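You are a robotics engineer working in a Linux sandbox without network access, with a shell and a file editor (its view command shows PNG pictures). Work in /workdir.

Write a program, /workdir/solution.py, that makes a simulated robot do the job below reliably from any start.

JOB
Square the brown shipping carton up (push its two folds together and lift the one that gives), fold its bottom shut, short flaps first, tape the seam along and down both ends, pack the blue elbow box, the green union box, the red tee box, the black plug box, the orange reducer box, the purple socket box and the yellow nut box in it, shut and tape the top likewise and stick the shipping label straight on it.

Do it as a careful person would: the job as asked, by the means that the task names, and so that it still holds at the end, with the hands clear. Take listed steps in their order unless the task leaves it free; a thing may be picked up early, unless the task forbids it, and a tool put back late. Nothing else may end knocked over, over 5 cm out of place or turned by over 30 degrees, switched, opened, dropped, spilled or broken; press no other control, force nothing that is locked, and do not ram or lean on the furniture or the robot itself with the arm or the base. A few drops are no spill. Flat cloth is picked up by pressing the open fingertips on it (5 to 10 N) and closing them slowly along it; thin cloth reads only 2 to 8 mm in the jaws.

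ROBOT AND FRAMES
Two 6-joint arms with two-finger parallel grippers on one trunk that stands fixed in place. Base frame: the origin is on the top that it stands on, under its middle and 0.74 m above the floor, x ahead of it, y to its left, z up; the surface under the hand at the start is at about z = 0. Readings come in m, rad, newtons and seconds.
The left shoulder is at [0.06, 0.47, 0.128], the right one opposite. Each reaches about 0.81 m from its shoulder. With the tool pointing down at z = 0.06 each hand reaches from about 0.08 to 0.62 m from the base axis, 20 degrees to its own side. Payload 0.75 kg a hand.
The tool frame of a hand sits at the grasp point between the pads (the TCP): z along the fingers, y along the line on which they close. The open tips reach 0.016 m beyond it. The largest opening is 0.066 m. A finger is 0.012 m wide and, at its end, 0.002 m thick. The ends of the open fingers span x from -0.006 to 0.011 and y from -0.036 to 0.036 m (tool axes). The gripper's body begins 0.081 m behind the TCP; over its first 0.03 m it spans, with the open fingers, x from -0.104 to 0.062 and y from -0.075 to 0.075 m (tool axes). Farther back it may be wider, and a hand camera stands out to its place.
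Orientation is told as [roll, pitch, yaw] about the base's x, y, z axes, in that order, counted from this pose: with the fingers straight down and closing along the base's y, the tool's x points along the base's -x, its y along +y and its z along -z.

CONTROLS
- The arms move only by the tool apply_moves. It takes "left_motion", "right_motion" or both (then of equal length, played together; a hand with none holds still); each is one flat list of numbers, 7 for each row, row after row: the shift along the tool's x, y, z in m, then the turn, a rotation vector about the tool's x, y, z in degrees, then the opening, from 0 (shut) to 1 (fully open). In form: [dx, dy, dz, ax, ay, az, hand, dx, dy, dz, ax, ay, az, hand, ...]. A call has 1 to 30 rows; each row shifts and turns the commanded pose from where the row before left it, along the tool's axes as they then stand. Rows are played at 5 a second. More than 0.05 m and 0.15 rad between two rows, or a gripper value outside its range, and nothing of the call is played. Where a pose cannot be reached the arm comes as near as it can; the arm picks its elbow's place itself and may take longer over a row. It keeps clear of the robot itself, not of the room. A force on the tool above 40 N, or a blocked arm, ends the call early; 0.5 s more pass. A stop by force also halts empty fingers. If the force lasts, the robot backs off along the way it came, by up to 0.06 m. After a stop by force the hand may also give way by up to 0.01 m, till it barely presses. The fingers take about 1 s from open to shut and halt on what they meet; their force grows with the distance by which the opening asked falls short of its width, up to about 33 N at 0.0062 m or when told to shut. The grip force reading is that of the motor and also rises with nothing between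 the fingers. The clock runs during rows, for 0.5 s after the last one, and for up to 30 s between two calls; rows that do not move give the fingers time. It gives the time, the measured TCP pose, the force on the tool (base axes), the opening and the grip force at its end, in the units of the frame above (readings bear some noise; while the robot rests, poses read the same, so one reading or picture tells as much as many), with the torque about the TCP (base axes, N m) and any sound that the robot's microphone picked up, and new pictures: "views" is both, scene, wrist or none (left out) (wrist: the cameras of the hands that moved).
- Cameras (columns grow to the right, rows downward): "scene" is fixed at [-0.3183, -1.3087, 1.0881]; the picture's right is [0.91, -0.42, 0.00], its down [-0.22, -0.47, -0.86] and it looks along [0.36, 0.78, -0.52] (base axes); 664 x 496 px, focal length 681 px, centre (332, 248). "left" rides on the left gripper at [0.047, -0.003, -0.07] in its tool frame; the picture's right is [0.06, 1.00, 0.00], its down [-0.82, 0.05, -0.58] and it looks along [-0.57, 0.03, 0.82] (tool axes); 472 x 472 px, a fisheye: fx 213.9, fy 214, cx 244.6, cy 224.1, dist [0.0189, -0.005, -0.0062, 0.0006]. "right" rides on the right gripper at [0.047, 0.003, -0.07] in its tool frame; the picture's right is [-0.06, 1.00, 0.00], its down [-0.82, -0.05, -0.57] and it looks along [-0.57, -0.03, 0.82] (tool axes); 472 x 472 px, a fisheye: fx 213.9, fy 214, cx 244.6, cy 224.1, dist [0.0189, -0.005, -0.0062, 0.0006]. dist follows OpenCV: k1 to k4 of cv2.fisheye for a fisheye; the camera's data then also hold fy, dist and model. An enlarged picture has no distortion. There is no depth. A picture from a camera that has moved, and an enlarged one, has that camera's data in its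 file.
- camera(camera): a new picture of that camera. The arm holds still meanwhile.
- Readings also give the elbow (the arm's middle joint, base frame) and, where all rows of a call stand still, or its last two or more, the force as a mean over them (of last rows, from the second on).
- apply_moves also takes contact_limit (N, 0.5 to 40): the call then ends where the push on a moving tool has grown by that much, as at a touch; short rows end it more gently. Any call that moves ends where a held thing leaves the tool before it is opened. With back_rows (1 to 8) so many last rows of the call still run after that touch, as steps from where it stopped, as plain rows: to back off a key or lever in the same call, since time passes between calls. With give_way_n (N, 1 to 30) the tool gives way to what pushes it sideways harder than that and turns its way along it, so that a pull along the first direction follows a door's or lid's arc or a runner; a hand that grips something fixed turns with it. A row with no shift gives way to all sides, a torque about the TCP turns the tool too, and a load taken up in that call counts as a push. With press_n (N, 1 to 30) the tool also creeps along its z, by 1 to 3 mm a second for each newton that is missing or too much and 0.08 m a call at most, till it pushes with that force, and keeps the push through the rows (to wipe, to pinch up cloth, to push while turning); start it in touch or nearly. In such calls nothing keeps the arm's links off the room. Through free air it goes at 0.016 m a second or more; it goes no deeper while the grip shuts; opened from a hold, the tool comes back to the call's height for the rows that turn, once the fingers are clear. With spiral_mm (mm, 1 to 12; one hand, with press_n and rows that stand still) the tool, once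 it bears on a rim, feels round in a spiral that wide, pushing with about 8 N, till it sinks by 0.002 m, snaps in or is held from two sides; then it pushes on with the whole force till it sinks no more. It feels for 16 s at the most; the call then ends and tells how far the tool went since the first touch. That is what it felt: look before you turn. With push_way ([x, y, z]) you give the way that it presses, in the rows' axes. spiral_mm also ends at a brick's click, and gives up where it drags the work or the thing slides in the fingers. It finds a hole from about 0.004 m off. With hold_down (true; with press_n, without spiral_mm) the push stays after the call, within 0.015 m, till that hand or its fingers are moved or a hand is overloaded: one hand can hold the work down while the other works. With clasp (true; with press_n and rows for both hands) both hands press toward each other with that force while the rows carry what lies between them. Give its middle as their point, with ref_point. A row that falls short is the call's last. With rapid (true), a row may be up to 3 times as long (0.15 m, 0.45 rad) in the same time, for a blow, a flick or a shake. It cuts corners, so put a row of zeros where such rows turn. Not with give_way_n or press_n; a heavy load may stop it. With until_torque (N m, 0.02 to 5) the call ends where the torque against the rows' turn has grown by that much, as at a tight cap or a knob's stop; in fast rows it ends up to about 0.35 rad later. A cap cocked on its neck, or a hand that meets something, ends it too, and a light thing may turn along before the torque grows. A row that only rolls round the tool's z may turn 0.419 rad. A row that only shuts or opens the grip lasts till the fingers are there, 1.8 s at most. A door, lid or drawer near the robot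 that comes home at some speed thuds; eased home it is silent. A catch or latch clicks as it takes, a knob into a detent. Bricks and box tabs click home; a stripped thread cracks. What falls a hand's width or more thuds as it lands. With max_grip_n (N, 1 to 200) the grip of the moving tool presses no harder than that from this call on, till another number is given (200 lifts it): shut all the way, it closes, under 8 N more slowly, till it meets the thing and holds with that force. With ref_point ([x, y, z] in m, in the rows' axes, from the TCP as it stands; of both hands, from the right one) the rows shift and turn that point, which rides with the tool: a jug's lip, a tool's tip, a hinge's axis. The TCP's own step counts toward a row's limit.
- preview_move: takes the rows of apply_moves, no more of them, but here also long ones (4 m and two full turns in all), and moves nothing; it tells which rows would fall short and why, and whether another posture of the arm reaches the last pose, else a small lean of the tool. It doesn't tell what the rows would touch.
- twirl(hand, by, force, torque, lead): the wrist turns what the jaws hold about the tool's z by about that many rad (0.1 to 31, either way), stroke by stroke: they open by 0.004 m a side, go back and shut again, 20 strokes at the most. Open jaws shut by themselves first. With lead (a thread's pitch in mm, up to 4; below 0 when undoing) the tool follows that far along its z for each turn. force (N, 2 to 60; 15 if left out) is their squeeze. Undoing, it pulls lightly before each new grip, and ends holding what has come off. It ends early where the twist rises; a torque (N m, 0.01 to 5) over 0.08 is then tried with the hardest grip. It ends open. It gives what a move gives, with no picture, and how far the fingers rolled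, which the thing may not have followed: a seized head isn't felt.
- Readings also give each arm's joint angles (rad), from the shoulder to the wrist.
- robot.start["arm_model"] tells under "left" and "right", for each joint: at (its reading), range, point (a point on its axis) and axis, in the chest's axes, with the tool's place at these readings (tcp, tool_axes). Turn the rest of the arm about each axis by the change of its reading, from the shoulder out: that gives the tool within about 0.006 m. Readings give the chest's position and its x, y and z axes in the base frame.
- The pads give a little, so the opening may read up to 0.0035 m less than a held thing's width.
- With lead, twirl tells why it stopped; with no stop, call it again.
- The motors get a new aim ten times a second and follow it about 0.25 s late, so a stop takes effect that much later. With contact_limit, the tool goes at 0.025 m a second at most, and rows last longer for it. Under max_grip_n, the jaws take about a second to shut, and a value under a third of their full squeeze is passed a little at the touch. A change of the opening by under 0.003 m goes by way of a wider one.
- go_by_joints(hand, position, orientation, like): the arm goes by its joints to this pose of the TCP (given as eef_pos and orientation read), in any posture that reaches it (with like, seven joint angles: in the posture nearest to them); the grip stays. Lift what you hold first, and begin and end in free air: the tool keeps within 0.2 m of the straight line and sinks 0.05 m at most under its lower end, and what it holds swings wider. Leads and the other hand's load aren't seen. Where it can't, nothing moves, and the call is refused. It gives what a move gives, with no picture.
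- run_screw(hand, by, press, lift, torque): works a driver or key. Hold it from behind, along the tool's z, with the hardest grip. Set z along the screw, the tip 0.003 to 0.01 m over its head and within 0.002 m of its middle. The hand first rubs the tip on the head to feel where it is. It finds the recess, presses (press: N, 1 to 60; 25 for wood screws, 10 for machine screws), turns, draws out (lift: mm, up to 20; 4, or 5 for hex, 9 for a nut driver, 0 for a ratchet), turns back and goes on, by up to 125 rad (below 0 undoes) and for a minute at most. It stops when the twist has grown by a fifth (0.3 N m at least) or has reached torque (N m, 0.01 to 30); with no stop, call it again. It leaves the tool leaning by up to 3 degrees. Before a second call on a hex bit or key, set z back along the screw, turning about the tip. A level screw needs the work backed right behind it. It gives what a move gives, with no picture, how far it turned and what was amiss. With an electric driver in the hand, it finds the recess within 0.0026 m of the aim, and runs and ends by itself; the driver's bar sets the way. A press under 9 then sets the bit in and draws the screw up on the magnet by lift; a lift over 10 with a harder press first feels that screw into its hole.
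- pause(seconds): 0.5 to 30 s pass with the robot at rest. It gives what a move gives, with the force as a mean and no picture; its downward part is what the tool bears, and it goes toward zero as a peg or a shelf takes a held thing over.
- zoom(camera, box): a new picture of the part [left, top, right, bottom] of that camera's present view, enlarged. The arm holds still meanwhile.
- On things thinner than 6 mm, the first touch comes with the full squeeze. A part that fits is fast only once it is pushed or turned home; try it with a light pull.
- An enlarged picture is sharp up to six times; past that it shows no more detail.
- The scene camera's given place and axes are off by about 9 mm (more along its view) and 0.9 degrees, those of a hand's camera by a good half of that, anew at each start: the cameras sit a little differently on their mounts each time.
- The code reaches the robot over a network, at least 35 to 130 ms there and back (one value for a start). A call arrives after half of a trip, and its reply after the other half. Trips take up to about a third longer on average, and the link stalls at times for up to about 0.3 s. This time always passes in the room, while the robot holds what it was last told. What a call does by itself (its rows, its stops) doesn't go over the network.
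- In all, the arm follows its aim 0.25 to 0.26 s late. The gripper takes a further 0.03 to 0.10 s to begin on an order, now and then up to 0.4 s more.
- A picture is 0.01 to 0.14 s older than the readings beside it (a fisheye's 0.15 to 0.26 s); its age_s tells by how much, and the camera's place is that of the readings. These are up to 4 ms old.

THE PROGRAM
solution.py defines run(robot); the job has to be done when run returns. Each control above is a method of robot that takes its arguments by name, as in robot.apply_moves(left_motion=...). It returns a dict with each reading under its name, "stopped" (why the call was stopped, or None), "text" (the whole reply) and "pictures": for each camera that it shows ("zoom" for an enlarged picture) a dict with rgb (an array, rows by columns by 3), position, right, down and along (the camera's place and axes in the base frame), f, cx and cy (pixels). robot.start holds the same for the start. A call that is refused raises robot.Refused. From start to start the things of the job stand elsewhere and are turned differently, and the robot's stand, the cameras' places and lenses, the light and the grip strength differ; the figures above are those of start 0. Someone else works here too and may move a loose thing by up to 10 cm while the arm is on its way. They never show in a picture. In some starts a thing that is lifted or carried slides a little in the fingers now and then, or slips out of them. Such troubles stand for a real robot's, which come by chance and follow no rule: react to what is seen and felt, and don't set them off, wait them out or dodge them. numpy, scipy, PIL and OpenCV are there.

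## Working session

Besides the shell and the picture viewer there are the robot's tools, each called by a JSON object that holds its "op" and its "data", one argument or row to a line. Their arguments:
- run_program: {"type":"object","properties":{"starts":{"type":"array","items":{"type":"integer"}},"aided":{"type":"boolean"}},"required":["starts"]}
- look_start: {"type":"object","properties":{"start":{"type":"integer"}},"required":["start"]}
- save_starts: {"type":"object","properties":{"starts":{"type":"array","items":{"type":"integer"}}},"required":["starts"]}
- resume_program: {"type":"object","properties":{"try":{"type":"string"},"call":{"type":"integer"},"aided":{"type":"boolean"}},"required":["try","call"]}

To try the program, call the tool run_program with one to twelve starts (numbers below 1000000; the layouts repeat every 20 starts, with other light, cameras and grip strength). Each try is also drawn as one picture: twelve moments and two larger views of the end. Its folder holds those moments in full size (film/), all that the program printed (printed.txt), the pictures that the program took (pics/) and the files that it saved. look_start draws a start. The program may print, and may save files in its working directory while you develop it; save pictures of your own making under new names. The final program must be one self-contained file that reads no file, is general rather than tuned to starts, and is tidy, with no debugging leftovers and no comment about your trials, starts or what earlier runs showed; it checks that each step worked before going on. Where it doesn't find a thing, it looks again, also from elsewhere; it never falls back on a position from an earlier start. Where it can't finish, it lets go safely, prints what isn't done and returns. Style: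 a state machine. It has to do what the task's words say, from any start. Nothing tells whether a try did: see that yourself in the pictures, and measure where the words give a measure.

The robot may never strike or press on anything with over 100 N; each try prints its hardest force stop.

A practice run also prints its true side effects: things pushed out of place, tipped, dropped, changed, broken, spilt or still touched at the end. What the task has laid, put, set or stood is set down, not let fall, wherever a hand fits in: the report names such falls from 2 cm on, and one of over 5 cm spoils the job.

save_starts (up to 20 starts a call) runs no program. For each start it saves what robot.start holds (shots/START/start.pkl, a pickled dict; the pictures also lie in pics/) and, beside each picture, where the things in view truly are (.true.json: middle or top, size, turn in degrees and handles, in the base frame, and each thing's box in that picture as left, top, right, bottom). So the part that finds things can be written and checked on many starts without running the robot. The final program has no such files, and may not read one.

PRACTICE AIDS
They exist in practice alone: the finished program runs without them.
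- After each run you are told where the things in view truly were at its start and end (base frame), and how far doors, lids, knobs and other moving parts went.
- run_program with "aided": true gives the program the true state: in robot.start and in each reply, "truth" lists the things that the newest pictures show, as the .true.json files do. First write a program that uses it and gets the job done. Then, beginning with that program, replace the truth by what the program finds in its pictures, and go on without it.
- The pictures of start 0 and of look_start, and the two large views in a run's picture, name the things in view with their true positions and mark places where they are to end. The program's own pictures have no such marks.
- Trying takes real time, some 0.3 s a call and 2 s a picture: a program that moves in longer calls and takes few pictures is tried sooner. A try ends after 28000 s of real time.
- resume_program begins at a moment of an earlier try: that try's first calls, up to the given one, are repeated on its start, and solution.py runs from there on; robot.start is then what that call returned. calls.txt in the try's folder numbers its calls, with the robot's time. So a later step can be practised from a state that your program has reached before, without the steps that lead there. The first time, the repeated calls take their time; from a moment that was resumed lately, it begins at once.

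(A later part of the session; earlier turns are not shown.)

```bash
cd /workdir && cat src/j_boxes.py src/y_job.py
```

```text
# ---------------------------------------------------------------- carrying the small boxes

IN_HAND = np.array([0.003, 0.002, 0.003, 3 * DEG, 3 * DEG, 3 * DEG])
SET_DOWN = np.array([0.003, 0.003, 0.0005, 4 * DEG, 0.002, 0.002])
OFF_CENTRE, FINGER_ROOM, LEANS = 0.008, 0.092, (0, 20, -20, 38, -38)


def plot(centre, yaw, length, width):
    """A rectangle of the bench, as a tall placed solid."""
    return cuboid(length, width, 1.0, ""), turn(2, yaw), np.asarray(centre[:3]) * FLAT


def rim(length, width, z, count=14):
    """Points round a level rectangle."""
    corners = np.array(rectangle(-length / 2, length / 2, -width / 2, width / 2, z))
    return np.vstack([np.linspace(a, b, count, endpoint=False) for a, b in zip(corners, np.roll(corners, -1, axis=0))])


def gaps_to(points, solids):
    """Distance of each point from the nearest of the placed solids' bounding boxes (negative inside)."""
    least = np.inf
    for solid, R, p in solids:
        least = np.minimum(least, distance_outside(np.abs((np.atleast_2d(points) - p) @ R) - solid.half))
    return least


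def stance(R):
    """For a box with axes R: which axis is upright, which is the shorter level one, and the axes set exactly level."""
    upright = int(np.abs(R[2]).argmax())
    up = R[:, upright] * np.sign(R[2, upright])
    tilt = cross(up, Z)
    return upright, 1 if upright == 2 else 2, rot(unit(tilt) * np.arcsin(norm(tilt))) @ R


class Carrying(Surveying):
    def holding(self, name, p, R, opening=0.0):
        """The pose of the hand that brings the thing it holds to a place."""
        state = self.belief[name]
        tool_R = R @ attitude(state).T
        return Pose(p - tool_R @ state[:3], tool_R, opening)

    def box_grip(self, name, side, lean, opening):
        p, R = self.belief.pose(name)
        upright, narrow, level = stance(R)
        down = frame(-Z, side * level[:, narrow])
        tool_R = down @ turn(1, lean * DEG)
        point = p + (BOX_SIZE[upright] / 2 - 0.002 - abs(lean) * 0.0002) * Z - OFF_CENTRE * down[:, 0]
        return {"hover": [Pose(point - 0.06 * tool_R[:, 2], tool_R, opening)],
                "down": [Pose(point - 0.03 * tool_R[:, 2], tool_R, opening), Pose(point, tool_R, opening)],
                "lift": [Pose(point + 0.06 * Z, tool_R, 0.0)]}

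    def box_grips(self, leans):
        return [(abs(lean) / 40 + 30 * (FULL_OPENING - opening), side, lean, opening)
                for side in (1, -1) for lean in leans for opening in (FULL_OPENING, 0.056)]

    def can_grip(self, name, leans=(0,), least=0.004):
        options = self.options(lambda _, *variant: self.box_grip(name, *variant), {"left": self.box_grips(leans)})
        return bool(self.arms.rate("left", options["left"], Room(self.arms, "left", touch=[name], other=False), 1, least))

    def box_dragging(self, hand, name, shift, flip, azimuth, pitch):
        p, R = self.belief.pose(name)
        tool_R = rolled(frame(heading(azimuth, pitch), heading(azimuth + 90)), flip)
        top = p + BOX_SIZE[stance(R)[0]] / 2 * Z - 0.006 * unit(shift)

        def at(share, z):
            return tip_pose(top + share * shift + z * Z, tool_R, 0.018)

        return {"hover": [at(0, 0.045)], "down": [at(0, 0.015), at(0, 0.002)], "drag": [at(1, 0.002)], "leave": [at(1, 0.05)]}

    def drag_box(self, name):
        """Draw a box that cannot be gripped where it lies out into the open, with the fingertips on its top."""
        arms, belief = self.arms, self.belief
        p = belief.pose(name)[0]
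        solids = belief.solids([n for n in belief.things() if n in THINGS and n != name]) + FIXTURES
        shifts = []
        for length, azimuth in itertools.product((0.05, 0.08, 0.11, 0.15), range(0, 360, 20)):
            shift = length * heading(azimuth)
            gaps, reach = gaps_to(p + np.linspace(0, 1, 6)[:, None] * shift, solids), norm((p + shift - SHOULDER["left"]) * FLAT)
            if gaps.min() > min(gaps[0], 0.04) - 0.002:
                shifts.append((length + 4 * max(0, abs(reach - 0.37) - 0.14) + 8 * max(0, 0.06 - gaps[-1]), shift))
        variants = [(2 * cost + abs(pitch - 60) / 150, name, shift, flip, azimuth, pitch)
                    for cost, shift in sorted(shifts, key=lambda s: s[0])[:3]
                    for flip in (0, 1) for azimuth in range(0, 360, 30) for pitch in (70, 55, 42)]
        if not variants:
            raise Trouble(f"the {name} box is hemmed in")
        script = self.prepare(name, self.box_dragging, {"left": variants})
        script.run("down")
        self.bear_down(["left"], 0.003)
        shift = script.variants["left"][1]
        belief.loosen(name, [0.01, 0.01, 0, 15 * DEG])
        belief[name][:3] += shift
        arms.follow(step=0.008, left=[Pose(arms.pose("left").p + shift)])
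        script.run("leave", step=0.02)
        self.eyes.tumbled.add(name)
        self.inspect(name, ["left"], pitch=70)

    def take_box_aside(self, name, needed):
        """Move a box to where it is out of the way and can be gripped from straight above."""
        if name not in self.belief.holder:
            if not self.can_grip(name, LEANS):
                return self.drag_box(name)
            self.pick_box(name, LEANS)
        self.park_box(name, needed)

    def pick_box(self, name, leans=(0,), hand="left"):
        arms, belief = self.arms, self.belief
        if name in self.eyes.unsure:
            self.inspect(name, [hand])
        script = self.prepare(name, lambda _, *variant: self.box_grip(name, *variant), {hand: self.box_grips(leans)})
        size = BOX_SIZE[stance(belief.pose(name)[1])[1]]
        script.run("down", step=0.015, slack=0.007)
        arms.grip(**{hand: 0.0})
        if not size - 0.007 < arms.width(hand) < size + 0.003:
            arms.grip(**{hand: FULL_OPENING})
            self.eyes.unsure.add(name)
            self.eyes.tumbled.add(name)
            raise Trouble(f"the {name} box was missed")
        arms.hold(name, hand, IN_HAND)
        script.run("lift", step=0.02)
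        self.check_held(name)

    def check_held(self, name):
        """See how a thing sits in the fingers now."""
        self.belief.loosen(name, IN_HAND * [1, 0.2, 1, 0.3, 0.3, 3])
        self.eyes.study([self.eyes.look(self.belief.holder[name])])

    def box_placing(self, name, spot, R):
        """Stages that set the held box down with its middle over a spot, turned as R."""
        hand = self.belief.holder[name]
        place = self.holding(name, spot + (BOX_SIZE[stance(R)[0]] / 2 + 0.002) * Z, R)
        opened = min(FULL_OPENING, self.arms.width(hand) + 0.013)
        return {"hover": [Pose(place.p + 0.085 * Z, place.R, 0.0)],
                "down": [Pose(place.p + 0.02 * Z, place.R, 0.0), place],
                "open": [Pose(place.p, place.R, opened)] * 2,
                "leave": [Pose(place.p + 0.085 * Z, place.R, opened)]}

    def free_spots(self, name, needed):
        """Places (x, y, azimuth) for a box, off the needed plots and with room for the fingers; snug ones come first."""
        belief = self.belief
        places = np.array(list(itertools.product(np.arange(0.04, 0.58, 0.015), np.arange(0.1, 0.545, 0.015), range(0, 180, 30))))
        reach = np.linalg.norm(places[:, :2] - SHOULDER["left"][:2], axis=1)
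        places, reach = (values[(reach > 0.2) & (reach < 0.52)] for values in (places, reach))
        others = [n for n in belief.things() if n in THINGS and n != name]
        solids = belief.solids(others) + FIXTURES
        for other in set(others) & set(BOXES):
            p, R = belief.pose(other)
            needed = needed + [plot(p, azimuth_of(R[:, stance(R)[1]]) * DEG, FINGER_ROOM, 0.03)]

        def room(points, solids):
            spread = points @ turn(2, places[:, 2] * DEG).transpose(0, 2, 1) + (places * FLAT)[:, None]
            return gaps_to(spread.reshape(-1, 3), solids).reshape(len(places), -1).min(axis=1)

        gap = np.minimum(room(rim(*BOX_SIZE[:2], 0.02, 3), solids + needed), room(rim(0.03, FINGER_ROOM, 0.02, 3), solids))
        moved = np.linalg.norm(places[:, :2] - belief.pose(name)[0][:2], axis=1)
        cost = 0.2 * moved + 2 * np.abs(gap - 0.012) + 2 * np.maximum(np.abs(reach - 0.35) - 0.1, 0)
        return [places[i] for i in np.argsort(cost) if gap[i] > 0.007]

    def park_box(self, name, needed):
        """Set the held box down on the bench, where it is out of the way and easy to take up again."""
        hand = self.belief.holder[name]
        _, narrow, level = stance(self.belief.pose(name)[1])
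        level = turn(2, (90 - azimuth_of(level[:, narrow])) * DEG) @ level

        def maker(_, place, turned):
            return self.box_placing(name, place * FLAT, turn(2, (place[2] + turned) * DEG) @ level)

        def easy_to_take(place):
            with self.belief.supposing():
                self.belief.let_go(name, SET_DOWN)
                self.belief[name][:] = as_state(place * FLAT + BOX_SIZE[stance(level)[0]] / 2 * Z, turn(2, place[2] * DEG) @ level)
                return self.can_grip(name, least=0.008)

        places = self.free_spots(name, needed)[:400]
        for first in range(0, len(places), 10):
            variants = {hand: [(0.01 * k, place, turned) for k, place in enumerate(filter(easy_to_take, places[first:first + 10]))
                               for turned in (0, 180)]}
            if not variants[hand] or self.score(maker, variants) == -1:
                continue
            choices = self.arms.choose(self.options(maker, variants), other=False)
            self.go(choices)
            self.check_held(name)
            script = self.script(maker, {hand: choices[hand].option[2]})
            script.run("down", step=0.015)
            self.set_free(name)
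            script.run("open", "leave", step=0.025)
            self.eyes.study([self.eyes.look(hand)])
            return
        raise Trouble(f"there is no room for the {name} box")

    def set_free(self, name, floor=0.0):
        """The held box will now rest level on the floor under it."""
        self.belief.let_go(name, SET_DOWN)
        p, R = self.belief.pose(name)
        upright, _, level = stance(R)
        self.belief.set(name, as_state(p * FLAT + (floor + BOX_SIZE[upright] / 2) * Z, level @ turn(1, 1e-3)), SET_DOWN)

    def lay_down(self, name, hand):
        """Lower a held thing onto whatever is under it, and let go."""
        pose, balls = self.arms.pose(hand), self.arms.balls(hand)[LOAD]
        solids = self.belief.solids([n for n in self.belief.things() if n in THINGS and n not in self.belief.holder])
        drop = min(min(ball[2], cast(ball[:3], -Z[None], solids)[0][0]) - ball[3] for ball in balls)
        self.arms.follow(step=0.01, must=False, **{hand: [Pose(pose.p - max(0, drop) * Z)]})
        self.belief.let_go(name, JUST_FOUND)
        self.arms.grip(**{hand: FULL_OPENING})
        self.withdraw(hand)

    def box_gap(self, name, plots):
        p, R = self.belief.pose(name)
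        return gaps_to(p + MODELS[name].solids[0].corners @ R.T, plots).min()

    def clear_boxes(self, needed):
        """Carry away every box that lies on the needed plots."""
        for _ in range(2 * len(BOXES)):
            name = self.belief.held_by("left")
            if name is None:
                loose = [n for n in BOXES if n not in self.packed]
                in_the_way = [n for n in loose if self.box_gap(n, needed) < 0.002]
                if not in_the_way:
                    return
                name = max(in_the_way, key=lambda n: self.belief[n][1])
            self.take_box_aside(name, needed)
        raise Trouble("the bench does not get clear")


# ---------------------------------------------------------------- the job

class Job(Labelling):
    """A state machine: each state does one step, checks it, and names the next state."""

    TRIES = 5
    ROUNDS = collections.defaultdict(lambda: 8, fold=16, recover=60)

    def __init__(self, robot):
        super().__init__(robot)
        self.state = self.resumed = "survey"
        self.failures, self.rounds = collections.Counter(), collections.Counter()
        self.side, self.taped, self.dropped = "bottom", set(), set()
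        self.packed, self.goal_place = self.eyes.stowed, WORK_PLACE
        self.gun_home = self.gun_left_at = None
        self.cramped = False
        self.open_steps = ["square the carton", "fold the bottom", "tape the bottom", "pack the boxes",
                           "fold the top", "tape the top", "stick the label on straight and flat"]

    def tick_off(self, step):
        if step in self.open_steps:
            self.open_steps.remove(step)

    def do_survey(self):
        self.survey()
        return "make_room"

    def do_make_room(self):
        self.goal_place = self.choose_place(("fold", "tape"), False)
        self.make_room()
        return "square"

    def do_square(self):
        if self.belief["carton"][SKEW] < SQUARE_ENOUGH * DEG:
            self.square()
        return "stand_up"

    def do_stand_up(self):
        if abs(self.belief["carton"][4]) > 10 * DEG:
            self.suit_lying_carton()
            self.stand_up()
        self.tick_off("square the carton")
        return "fold"

    def do_fold(self):
        if self.folded():
            self.tick_off(f"fold the {self.side}")
            self.suit_carton_to("tape")
            return "take_gun"
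        self.suit_carton_to("fold", "tape")
        self.fold_next()
        return "fold"

    def do_take_gun(self):
        self.pick_gun()
        return "return_gun" if self.side in self.taped else "tape"

    def do_tape(self):
        if "gun" not in self.belief.holder:
            return "take_gun"
        self.tape()
        self.taped.add(self.side)
        return "return_gun"

    def do_return_gun(self):
        if "gun" not in self.belief.holder:
            return "take_gun"
        self.put_gun_back()
        return "check_tape" if self.side in self.taped else "fold"

    def do_check_tape(self):
        if self.tape_holds():
            self.tick_off(f"tape the {self.side}")
        elif self.failures[self.task()] < 2:
            self.taped.discard(self.side)
            self.eyes.sealed = False
            raise Trouble("the tape has gaps", then="fold")
        return "turn_over" if self.side == "bottom" else "take_label"

    def do_turn_over(self):
        if not self.upright():
            self.goal_place = self.choose_place(("fold", "tape"), True, (1, -1))
            self.carry_carton(self.goal_place, (1, -1))
            return "turn_over"
        self.side, self.eyes.sealed = "top", False
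        self.eyes.floors = (0, CARTON_FLOOR, CARTON_FLOOR + BOX_SIZE[2])
        return "splay"

    def do_splay(self):
        self.suit_carton_to("fold", "tape")
        self.bend_long(-85, SPLAYED, hold=10)
        if self.folds()[0].max() > -30:
            raise Trouble("the long flaps do not stay open")
        self.rest("right")
        return "pack"

    def do_pack(self):
        name = next((name for name in BOXES if name not in self.packed), None)
        if name is None:
            self.tick_off("pack the boxes")
            self.belief.absent.update(BOXES)
            return "fold"
        if not self.in_carton(name):
            self.pack_box(name)
        if self.in_carton(name):
            self.packed.append(name)
        return "pack"

    def do_take_label(self):
        self.pick_label()
        return "stick_label"

    def do_stick_label(self):
        if "label" in self.belief.holder:
            self.stick_label()
        return "smooth_label"

    def do_smooth_label(self):
        if "label" in self.eyes.unsure:
            self.inspect("label")
        self.smooth_label()
        askew, lifted = self.label_faults()
        if lifted > 0.005 and self.rounds[self.task()] < 3:
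            return "smooth_label"
        if askew < 8 and lifted < 0.008:
            self.tick_off("stick the label on straight and flat")
        return "finish"

    def do_finish(self):
        self.rest(*HANDS)
        return "done"

    def do_recover(self):
        """Get the hands clear after trouble, and doubt what they may have pushed."""
        if "carton" in self.belief:
            self.belief.loosen("carton", carton_noise(0.005, 3))
            self.eyes.unsure.add("carton")
        for h in HANDS:
            if not self.belief.held_by(h) and self.arms.width(h) > self.arms.opening[h] + 0.0015:
                self.arms.grip(**{h: min(FULL_OPENING, self.arms.width(h) + 0.015)})
        for h in HANDS:
            if Room(self.arms, h).gaps(self.arms.posture(h))[0] < 0.02:
                self.withdraw(h)
        return self.resumed

    def do_give_up(self):
        """Lay down what the hands hold, and take them away."""
        for hand in HANDS:
            with contextlib.suppress(Trouble, self.robot.Refused):
                if self.belief.held_by(hand) == "gun":
                    self.put_gun_back()
                elif self.belief.held_by(hand) in BOXES:
                    self.park_box(self.belief.held_by(hand), self.carton_plots())
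            with contextlib.suppress(Trouble, self.robot.Refused):
                if self.belief.held_by(hand):
                    self.lay_down(self.belief.held_by(hand), hand)
        for hand in HANDS:
            with contextlib.suppress(Trouble, self.robot.Refused):
                self.rest(hand)
        return "done"

    def task(self):
        return self.state, self.side, len(self.packed)

    def lose(self, name):
        """A thing has fallen; it may lie anywhere, any way up."""
        self.belief.let_go(name, JUST_FOUND)
        self.belief[name][2] = min(self.belief[name][2], 0.03)
        self.dropped.add(name)
        self.eyes.unsure.add(name)
        self.eyes.tumbled.add(name)

    def after(self, trouble):
        """The state that follows trouble."""
        print(f"{self.state}: {trouble}")
        if isinstance(trouble, Slipped):
            self.lose(trouble.name)
        if self.state == "recover":
            return self.resumed
        self.cramped = isinstance(trouble, NoWay) and self.state in ("fold", "splay", "tape")
        self.failures[self.task()] += 1
        if self.failures[self.task()] >= self.TRIES:
            self.resumed = "give_up"
        elif self.state == "tape" and "gun" in self.belief.holder:
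            self.resumed = "return_gun"
        else:
            self.resumed = getattr(trouble, "then", None) or self.state
        return "recover"

    def step(self):
        self.rounds[self.task()] += 1
        if self.rounds[self.task()] > self.ROUNDS[self.state]:
            self.state = "give_up"
        try:
            if "carton" in self.eyes.unsure and self.state not in ("survey", "recover", "return_gun", "give_up"):
                self.inspect("carton", [h for h in HANDS if not self.belief.held_by(h)], self.eyes.doubts)
            self.state = getattr(self, "do_" + self.state)()
        except (Trouble, self.robot.Refused) as trouble:
            self.state = self.after(trouble)

    def run(self):
        while self.state != "done":
            self.step()
        print("Not done: " + ", ".join(self.open_steps) if self.open_steps else "The carton is packed, sealed and labelled.")


def run(robot):
    Job(robot).run()
```

```bash
cd /workdir && cat src/l_flaps.py src/g_eyes.py
```

```text
# ---------------------------------------------------------------- folding the flaps

END, HALF = (LENGTH + CARD) / 2, (WIDTH + CARD) / 2
OWN_LONG = {"left": BACK, "right": FRONT}
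UPPER_FLAPS = [("carton", 4 + flap) for flap in range(4)]
SHORT_FLAPS = [UPPER_FLAPS[RIGHT], UPPER_FLAPS[LEFT]]
CREASED, TUCKED, SPRUNG_BACK, SPLAYED = 55, 86, 53, -47


def swung(fold, radius, offset):
    """How far inward and up from its hinge a point lies that is offset toward a folded flap's outer face."""
    s, c = np.sin(fold * DEG), np.cos(fold * DEG)
    return radius * s - offset * c, radius * c + offset * s


def finger_pose(point, which, R, flip, opening):
    """The pose that brings one fingertip to a point: that on the side -y of the axes R (which = 1), or the other (-1)."""
    return tip_pose(point + which * (opening / 2 + 0.0015) * R[:, 1], rolled(R, flip), opening)


class Site:
    """A hand's frame at the standing carton: s runs along the seam, w across it, z up from the carton's middle.

    The right hand's frame is turned half round, so each hand has its own short flap at -s and its own long one at +w.
    """

    def __init__(self, state, hand):
        self.middle, self.R = state[:3].copy(), turn(2, state[3] + (hand == "right") * np.pi)

    def point(self, s, w, z):
        return self.middle + self.R @ [s, w, z]

    def top(self, s, w, height=0.0):
        """A point over the shut flaps."""
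        return self.point(s, w, LONG_HINGE + CARD / 2 + height)

    def axes(self, azimuth, pitch, roll=0.0):
        return self.R @ turn(2, azimuth * DEG) @ turn(1, pitch * DEG) @ turn(0, roll * DEG) @ FINGERS_LEVEL

    def by_short(self, inward, up, w):
        return self.point(inward - END, w, SHORT_HINGE + 0.001 + up)

    def by_long(self, inward, up, s):
        return self.point(s, HALF - inward, LONG_HINGE + up)


class Folding(Squaring):
    def site(self, hand):
        return Site(self.belief["carton"], hand)

    def folds(self):
        """The folds of the upper long and short flaps, in degrees."""
        upper = self.belief["carton"][UPPER:LOWER] / DEG
        return upper[[FRONT, BACK]], upper[[RIGHT, LEFT]]

    def expect_flaps(self, front=None, back=None, short=None, doubt=6, shift=0.005):
        """The flaps are about to be worked on and should end at these folds."""
        self.eyes.doubts = [self.belief["carton"].copy()]
        self.belief.loosen("carton", carton_noise(shift, 500 * shift, 400 * shift))
        for flap, fold in enumerate((front, short, back, short)):
            if fold is not None:
                self.belief.set("carton", [fold * DEG], [doubt * DEG], first=UPPER + flap)

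    def review(self, hands=HANDS):
        """Look at the carton from where the hands have left it, and from farther off if that is not enough."""
        if not self.glance("carton", hands).confirms("carton"):
            self.inspect("carton", hands)

    def creasing(self, hand, flip, azimuth, roll, pitch):
        """The shut fingers fold a short flap flat, turned so that the hand passes between the long flaps."""
        site = self.site(hand)
        R = site.axes(azimuth, pitch, roll + 180 * flip)
        w = -np.clip((90 - self.belief["carton"][SKEW] / DEG) * 0.002, -0.012, 0.012)
        first = self.folds()[1].min()

        def at(fold, offset=0.005, radius=0.055):
            return tip_pose(site.by_short(*swung(fold, radius, offset), w), R, 0.0)

        return {"hover": [at(first, 0.03, 0.085)], "meet": [at(first, 0.02)],
                "fold": [at(fold) for fold in np.linspace(first, 100, 8)], "leave": [at(75), at(50), at(30, 0.025, 0.09)]}

    CREASES = dict.fromkeys(HANDS, [(abs(azimuth) / 60 + abs(abs(roll) - 45) / 150 + abs(pitch - 52) / 60, flip, azimuth, roll, pitch)
                                    for flip in (0, 1) for azimuth in (0, -10, -18) for roll in (45, -45, 70) for pitch in (52, 45)])

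    def crease_short(self):
        """Fold both short flaps down once; that makes them supple and squares the walls."""
        script = self.prepare("carton", self.creasing, self.CREASES, SHORT_FLAPS)
        self.expect_flaps(short=CREASED)
        script.run("meet", "fold", step=0.01, slack=0.02)
        self.arms.pause(8)
        script.run("leave", step=0.018)
        self.review()

    def bending(self, hand, flip, azimuth, pitch, goal):
        site = self.site(hand)
        R = site.axes(azimuth, pitch, 180 * flip)
        first = self.belief["carton"][UPPER + OWN_LONG[hand]] / DEG
        way = 1 if goal > self.folds()[0].mean() else -1
        s = -0.03 * ramp(max(first, goal), 10, 40)
        beside = min(HALF, swung(first, FLAP, 0)[0] - 0.025 * way)
        rest = goal - way * min(45, 0.5 * abs(goal) + 22)

        def at(fold, radius=0.057):
            return tip_pose(site.by_long(*swung(fold, radius, 0.004 * way), s), R, 0.0)

        def level(inward, up):
            return tip_pose(site.by_long(inward, up, s), R, 0.0)

        return {"hover": [level(beside, 0.11)], "meet": [level(beside, swung(first, 0.057, 0.004 * way)[1])],
                "bend": [at(fold) for fold in np.linspace(first, goal, 8)],
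                "leave": [at((goal + rest) / 2), at(rest), level(swung(rest, FLAP, 0)[0] - 0.012 * way, 0.12)]}

    def bend_long(self, goal, rest, hold=0.5):
        """Push both long flaps, outward or inward, to a fold from which they spring back to rest."""
        variants = [(abs(azimuth + 19) / 100 + abs(pitch - 55) / 60, flip, azimuth, pitch, goal)
                    for flip in (0, 1) for azimuth in (-19, -8, -30) for pitch in (55, 48, 62)]
        script = self.prepare("carton", self.bending, dict.fromkeys(HANDS, variants), UPPER_FLAPS)
        self.expect_flaps(rest, rest, min(CREASED, self.folds()[1].mean()))
        script.run("meet", "bend", step=0.01, slack=0.025)
        self.arms.pause(hold)
        script.run("leave", step=0.016)
        self.review()

    def straddling(self, hand, flip, azimuth, pitch):
        """Long flaps jam on short ones that are not flat. So each hand straddles a long flap and holds a short one down
        with its inner finger; the right hand's outer finger folds the front flap while the left one's braces the carton."""
        site = self.site(hand)
        leaning = min(0, self.belief["carton"][UPPER + OWN_LONG[hand]])
        roll, opening, radius = (52, FULL_OPENING, 0.052) if hand == "right" else (25, 0.046, 0.06)
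        reach = (opening + 0.003) * site.axes(azimuth, pitch, roll)[:, 1] @ site.R
        clear = HALF - max(0.014, reach[1] - 0.016 + FLAP * np.sin(leaning))

        def inner(point):
            return finger_pose(point, 1, site.axes(azimuth, pitch, roll), flip, opening)

        def holding_short(fold, w):
            return inner(site.by_short(*swung(fold, radius, 0.004), w))

        def outer(fold, roll, opening, out=0.003):
            point = site.by_long(*swung(fold, 0.044, out), radius - END + reach[0])
            return finger_pose(point, -1, site.axes(azimuth, pitch, roll), flip, opening)

        hover = inner(site.by_short(-0.01, 0.066, clear))
        stages = {"hover": [hover], "short": [holding_short(fold, clear) for fold in (35, 50, 65, 80, 96)],
                  "brace": [holding_short(96, HALF - 0.008 - reach[1])]}
        if hand == "left":
            return {**stages, "leave": [holding_short(96, clear), holding_short(60, clear), hover]}
        return {**stages, "start": [holding_short(96, HALF - 0.028 - reach[1])],
                "fold": [outer(*step) for step in ((55, 42, 0.06), (66, 30, 0.054), (78, 5, 0.05), (97, -12, 0.045))],
                "ease": [outer(70, -20, 0.05), outer(45, -20, 0.055)], "leave": [outer(45, -10, 0.055, 0.07)]}

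    STRADDLES = dict.fromkeys(HANDS, [(abs(azimuth) / 40 + abs(pitch - 38) / 30, flip, azimuth, pitch)
                                      for flip in (0, 1) for azimuth in (0, -6, 6) for pitch in (38, 43)])

    def shut_front(self):
        script = self.prepare("carton", self.straddling, self.STRADDLES, UPPER_FLAPS)
        self.expect_flaps(front=SPRUNG_BACK, back=0, short=TUCKED, shift=0.007)
        script.run("hover", "short", step=0.01, slack=0.022)
        script.run("brace", "start", step=0.006, slack=0.025)
        script.run("fold", step=0.01, slack=0.028)
        self.arms.pause(4)
        script.run("ease", "leave", step=0.016)
        self.review()

    def hooking(self, hand, flip, azimuth, pitch):
        """The left hand braces the carton while the right one presses the front flap down and hooks a finger
        over the front wall. That holds the carton in turn while the left hand folds the back flap."""
        site = self.site(hand)
        first = self.belief["carton"][UPPER + OWN_LONG[hand]] / DEG

        def at(fold, offset=0.004, radius=0.058 if hand == "left" else 0.046, opening=0.064):
            point = site.by_long(*swung(fold, radius, offset), -0.014)
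            if hand == "left":
                return finger_pose(point, 0, site.axes(1.5 * azimuth - 43, pitch + 4, 45), flip, 0.0)
            return finger_pose(point, 1, site.axes(azimuth, pitch, -26), flip, opening)

        pressing = [at(fold) for fold in np.linspace(first, 101, 8)]
        leave = [at(70), at(45), at(35, 0.05)]
        if hand == "left":
            return {"hover": [at(0, 0.035, 0.06)], "meet": [at(0, 0.016, 0), at(0, 0.003, -0.004)], "hook": [],
                    "rise": [at(0, 0.014, 0), at(first, 0.014)], "fold": pressing, "leave": pressing[-1:] + leave}
        return {"hover": [at(first, 0.06)], "meet": [at(first, 0.025), at(first, 0.015)],
                "hook": pressing + [at(101, opening=0.052)] * 2, "leave": [at(101)] + leave}

    def shut_back(self):
        script = self.prepare("carton", self.hooking, self.STRADDLES, UPPER_FLAPS)
        self.expect_flaps(front=SPRUNG_BACK, back=SPRUNG_BACK, short=TUCKED, shift=0.007)
        script.run("meet", "hook", "rise", "fold", step=0.01, slack=0.028)
        self.arms.pause(20)
        script.run("leave", step=0.016)
        self.review()

    def folded(self):
        """Whether the upper flaps lie shut as far as they will without tape."""
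        long, short = self.folds()
        return short.min() > 70 and long.min() > 42

    def fold_next(self):
        """Do whatever the upper flaps need next."""
        (front, back), short = self.folds()
        if short.min() > 70 and front > 30:
            self.shut_back()
        elif max(front, back) > 4:
            self.bend_long(-22, -4)
        elif min(front, back) < -15:
            self.bend_long(20 if min(front, back) < -25 else 12, -5)
        elif short.min() < 35:
            self.crease_short()
        else:
            self.shut_front()


# ---------------------------------------------------------------- finding and following the things

UNMOVED = np.array([0.0003, 0.0003, 0, 0.2 * DEG, 0, 0])
JUST_FOUND = np.array([0.007, 0.007, 0.0004, 7 * DEG, 0.002, 0.002])
IN_PADS = np.array([0.005, 0.0007, 0.005, 0.6 * DEG, 0.6 * DEG, 4 * DEG])
FOLDED_FLAT, FLAT_LEVEL = 2 * DEG, 0.0066
BOX_STANCES = ((BOX_SIZE[2] / 2, 0, 0), (BOX_SIZE[1] / 2, 90 * DEG, 0), (BOX_SIZE[0] / 2, 0, 89.5 * DEG))


def lying_carton(middle, yaw, skew):
    """The state of the carton on its front wall, with the flaps straight."""
    level = CARD + WIDTH / 2 * np.sin(skew)
    return np.r_[middle[:2], level, yaw, 90 * DEG, 0, skew, np.zeros(8)]


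def framed_prints(view, height):
    """Middle and direction of the white patches in a black frame that, at this height, are the size of a box's print."""
    found, white = [], view.rgb.min(axis=2)
    for level in (0.45, 0.7):
        _, patches, stats, _ = cv2.connectedComponentsWithStats((white > level).astype(np.uint8), connectivity=4)
        for k in np.flatnonzero((stats[:, cv2.CC_STAT_AREA] > 50) & (stats[:, cv2.CC_STAT_AREA] < 20000)):
            patch = (patches == k).astype(np.uint8)
            rays = view.rays(cv2.convexHull(cv2.findNonZero(patch))[:, 0])
            if rays[:, 2].max() < -0.3 and view.p[2] > height:
                corners = view.p + rays * (height - view.p[2]) / rays[:, 2:]
                middle, size, angle = cv2.minAreaRect(corners[:, :2].astype(np.float32))
                surround = view.rgb[cv2.dilate(patch, np.ones((5, 5), np.uint8)) > patch]
                if (0.038 < max(size) < 0.066 and 0.015 < min(size) < 0.032 and np.ptp(surround, axis=1).mean() < 0.14
                        and all(norm(middle - other) > 0.006 for other, _ in found)):
                    found.append((np.array(middle), (angle + 90 * (size[0] < size[1])) * DEG))
    return found


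class Eyes:
    """Takes pictures and keeps the estimate in step with them."""

    def __init__(self, robot, arms):
        self.robot, self.arms, self.belief = robot, arms, arms.belief
        self.white, self.whole = {}, {}
        self.tumbled, self.unsure, self.doubts = set(), set(), []
        self.stowed, self.floors, self.sealed = [], (0,), False

    def view(self, camera, picture):
        if camera != "scene" and picture.get("model") == "fisheye":
            self.arms.settle(camera, picture)
        balls = np.vstack([self.arms.balls(h)[:ARM_BALLS - 1 if h == camera else LOAD.start] for h in HANDS])
        view = View(picture, camera, self.belief, balls, self.white.get(camera))
        self.white[camera] = view.white
        self.whole.setdefault(camera, view)
        return view

    def look(self, camera):
        return self.view(camera, self.robot.camera(camera=camera)["pictures"][camera])

    def close_up(self, point, radius, camera="scene"):
        """An enlarged picture of a ball of space."""
        whole = self.whole[camera]
        whole.place()
        half = np.minimum(whole.focal[0] * radius / norm(point - whole.p), whole.size[1] / 2) * whole.size / whole.size[1]
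        centre = np.clip(whole.pixels(np.asarray(point, float)), half, whole.size - half)
        box = np.round(np.r_[centre - half, centre + half]).astype(int).tolist()
        return self.view(camera, self.robot.zoom(camera=camera, box=box)["pictures"]["zoom"])

    def study(self, views, fingers=False, guesses=()):
        """Refine the whole estimate. What is not where it should be is searched for in the same pictures."""
        belief = self.belief
        names = [n for n in belief.things() if n in THINGS or fingers and n.split()[0] in [v.camera for v in views]]
        for name in names:
            if name in THINGS and name != "leaflet":
                belief.loosen(name, UNMOVED)
        before = belief.snapshot()
        match = fit_edges(views, names)
        lost = [n for n in names if match.denies(n) or n == "carton" and (guesses or match.flaws(n))
                or n == "gun" and {0, 1} & set(match.flaws(n))]
        lost = [n for n in lost if n in THINGS and n not in self.stowed]
        maybe_reversed = match.doubts("black") and "black" not in (*lost, *self.stowed, *belief.holder)
        if lost or maybe_reversed:
            belief.restore(before)
            if maybe_reversed:
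                self.seek("black", views)
            for name in lost:
                if not (self.seek_carton(views, guesses) if name == "carton" else self.seek(name, views)):
                    names.remove(name)
                    self.unsure.add(name)
            match = fit_edges(views, names) if names else Match()
        self.unsure -= {name for name in names if match.confirms(name)}
        if match.confirms("carton"):
            self.doubts = []
        return match

    def trial(self, name, state, spread, views, alone=False):
        """How well a thing's outline can be fitted from one starting state; the estimate stays as it is."""
        belief = self.belief
        with belief.supposing():
            if alone:
                belief.cov[:] = 0
            belief.set(name, state, spread)
            match = fit_edges(views, [name], rounds=3)
            fitted = belief[name].copy()
        for view in views:
            view.place()
        seen, matched = match.tally(name)
        unmistakable = name != "black" or match.confirms(name, 1, least=7) or matched > 0.8 * (match.name == name).sum() > 15
        return Trial(matched - 0.8 * (seen - matched), match.confirms(name) and unmistakable, fitted)

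    def over_carton(self, point):
        p, R = self.belief.pose("carton")
        return (np.abs((point - p) @ R)[:2] < (LENGTH / 2, WIDTH / 2)).all()

    def guesses(self, name, colours):
        """States in which a thing would explain a patch of its colour."""
        if name in BOXES:
            stances = BOX_STANCES if name in self.tumbled else BOX_STANCES[:1]
            return [[(*p[:2], floor + z, yaw, roll, pitch) for z, roll, pitch in stances for yaw in np.arange(4) * np.pi / 4]
                    for floor in self.floors for p, area in colours.patches(name, floor + 0.022)
                    if 0.0005 < area < 0.007 and self.may_lie(name, p) and (floor == 0 or self.over_carton(p))]
        if name == "carton":
            return [[lying_carton(p, yaw * DEG, FOLDED_FLAT) for yaw in (-120, -90, -60)]
                    for p, area in colours.patches("card", FLAT_LEVEL) if area > 0.008]
        if name == "feeder":
            return [[(*p[:2], FEEDER_SIZE[2] / 2, yaw * DEG, 0, 0) for yaw in (-130, -90, -50)]
                    for p, area in colours.patches("slate", 0.04) if 0.002 < area < 0.03]
        if name == "gun":
            turns = itertools.product(range(0, 360, 40), (0, 180)) if name in self.tumbled else [(-35, 0), (0, 0), (35, 0)]
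            states = [np.array([0, 0, GUN_WIDTH / 2, yaw * DEG, roll * DEG, 0]) for yaw, roll in turns]
            return [[state + np.r_[(p - attitude(state) @ ROLL) * FLAT, 0, 0, 0] for state in states]
                    for p, area in colours.patches("tape", 0.035) if 0.002 < area < 0.016]
        if name == "leaflet":
            return [[(x, y, 0, 0, 0, 30 * DEG) for x in (0.46, 0.54)] for y in (-0.03, 0.04, 0.11)]
        return []

    def by_print(self, view):
        """States in which the black box would explain a white patch; it has no colour to be found by."""
        states = []
        for top in np.add(self.floors, BOX_SIZE[2]):
            for middle, yaw in framed_prints(view, top):
                states += [np.r_[np.r_[middle, top] - turn(2, a) @ PRINT_AT, a, 0, 0] for a in (yaw, yaw + np.pi)]
        if "black" in self.belief:
            states += [self.belief["black"] + a * np.eye(6)[3] for a in (0, np.pi)]
        return [state for state in states if self.may_lie("black", state[:3])]

    def may_lie(self, name, p):
        """A box lies on the bench, in the carton or on a box in it, and not where another one is."""
        others = [p - self.belief.pose(n)[0] for n in BOXES if n != name and n in self.belief and n not in self.unsure]
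        borne = p[2] < 0.05 or self.over_carton(p) and any(norm(away[:2]) < 0.04 for away in others)
        return borne and p[1] > -0.2 and all(norm(away) > 0.03 for away in others)

    def seek(self, name, views):
        """Search each picture for a thing that rests on the bench. Tells whether it was found."""
        belief = self.belief
        if name in belief.holder:
            return self.seek_held(name, views)
        if name not in THINGS:
            return False
        reach = {"carton": 0.09, "feeder": 0.05, "leaflet": 0.045}.get(name, 0.02)
        swing = (8 if name == "leaflet" else 22) * DEG
        spread = np.r_[JUST_FOUND, 0.002, np.full(8, 0.004)] if name == "carton" else JUST_FOUND
        anywhere = name not in belief or name in self.unsure or name in self.tumbled
        trials = []
        for view in views:
            colours = ColourMap(view, name)
            groups = [group for group in self.guesses(name, colours) if anywhere or norm(group[0][:2] - belief[name][:2]) < 0.18]
            found = [best_by_colour([colours], group, reach, swing) for group in groups[:8]]
            turns = range(0, 360 if name == "black" else 180 if name in BOXES else 1, 45)
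            starts = [state + turned * DEG * np.eye(len(state))[3]
                      for state, support, _ in sorted(found, key=lambda f: -f[1] * f[2])[:2]
                      if support > (0.1 if name == "leaflet" else 0.35) for turned in turns]
            if name == "black":
                starts += [state for state in self.by_print(view) if anywhere or norm(state[:2] - belief[name][:2]) < 0.18]
            trials += [(self.trial(name, state, spread, [view], alone=True), view) for state in starts]
        trials = [(trial, view) for trial, view in trials if trial.good]
        if trials:
            best, view = max(trials, key=lambda pair: pair[0].score)
            belief.set(name, best.state, spread)
            belief.tie(name, view.p, view.twists())
        return bool(trials)

    def seek_held(self, name, views):
        """A held thing can pivot about the line between the pads, and slide across it."""
        p, R = self.belief[name][:3].copy(), attitude(self.belief[name])
        starts = [as_state(pivot @ p, pivot @ R) for pivot in turn(1, np.arange(-56, 41, 8) * DEG)]
        best = max((self.trial(name, state, IN_PADS, views) for state in starts), key=lambda t: t.score)
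        if best.good:
            self.belief.set(name, best.state, IN_PADS)
        return best.good

    def seek_carton(self, views, guesses):
        """Search round the carton's expected state and some others, then for the flaps that do not fit."""
        belief = self.belief
        spread = np.maximum(belief.spread("carton"), np.r_[0.008, 0.008, 0, 4 * DEG, np.zeros(11)])
        starts = [belief["carton"].copy(), *guesses, *self.doubts]
        trials = [self.trial("carton", state, spread, views) for state in starts]
        if not max(trials, key=lambda t: t.score).good:
            maps = [ColourMap(view, "carton") for view in views]
            moved = [best_by_colour(maps, [state], 0.09, 25 * DEG)[0] for state in starts]
            trials += [self.trial("carton", state, spread, views) for state in moved]
        best = max(trials, key=lambda t: t.score)
        before = belief.snapshot()
        belief.set("carton", best.state, spread)
        if belief["carton"][SKEW] > 45 * DEG and abs(belief["carton"][4]) < 20 * DEG and not self.sealed:
            for flap in (FRONT, BACK, RIGHT, LEFT):
                self.seek_flap(views, flap)
            best = self.trial("carton", belief["carton"].copy(), belief.spread("carton"), views)
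        if not best.good:
            belief.restore(before)
        return best.good

    def seek_flap(self, views, flap):
        """Try an upper flap at every angle, and take the best if it is clearly better than the expected one."""
        state = self.belief["carton"]

        def support(angle):
            state[UPPER + flap], total = angle, 0.0
            for view in views:
                outline = Outline(view, ["carton"], only=4 + flap)
                if len(outline.point):
                    offsets, strength, hidden = outline.search(8)
                    near = np.abs(offsets) < 1 + 0.003 * view.focal[0] / outline.dist[:, None]
                    met = ((strength > 0.15) & near).any(axis=1)
                    total += met.sum() - 0.7 * (~met & ~hidden & ~outline.alike).sum()
            return total

        expected = state[UPPER + flap]
        angles = np.r_[expected, np.arange(-70, 96, 5) * DEG]
        scores = np.array([support(angle) for angle in angles])
        state[UPPER + flap] = expected
        if scores.max() > max(scores[0], 0) + 8:
            self.belief.set("carton", [angles[scores.argmax()]], [4 * DEG], first=UPPER + flap)


Trial = collections.namedtuple("Trial", "score good state")
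```

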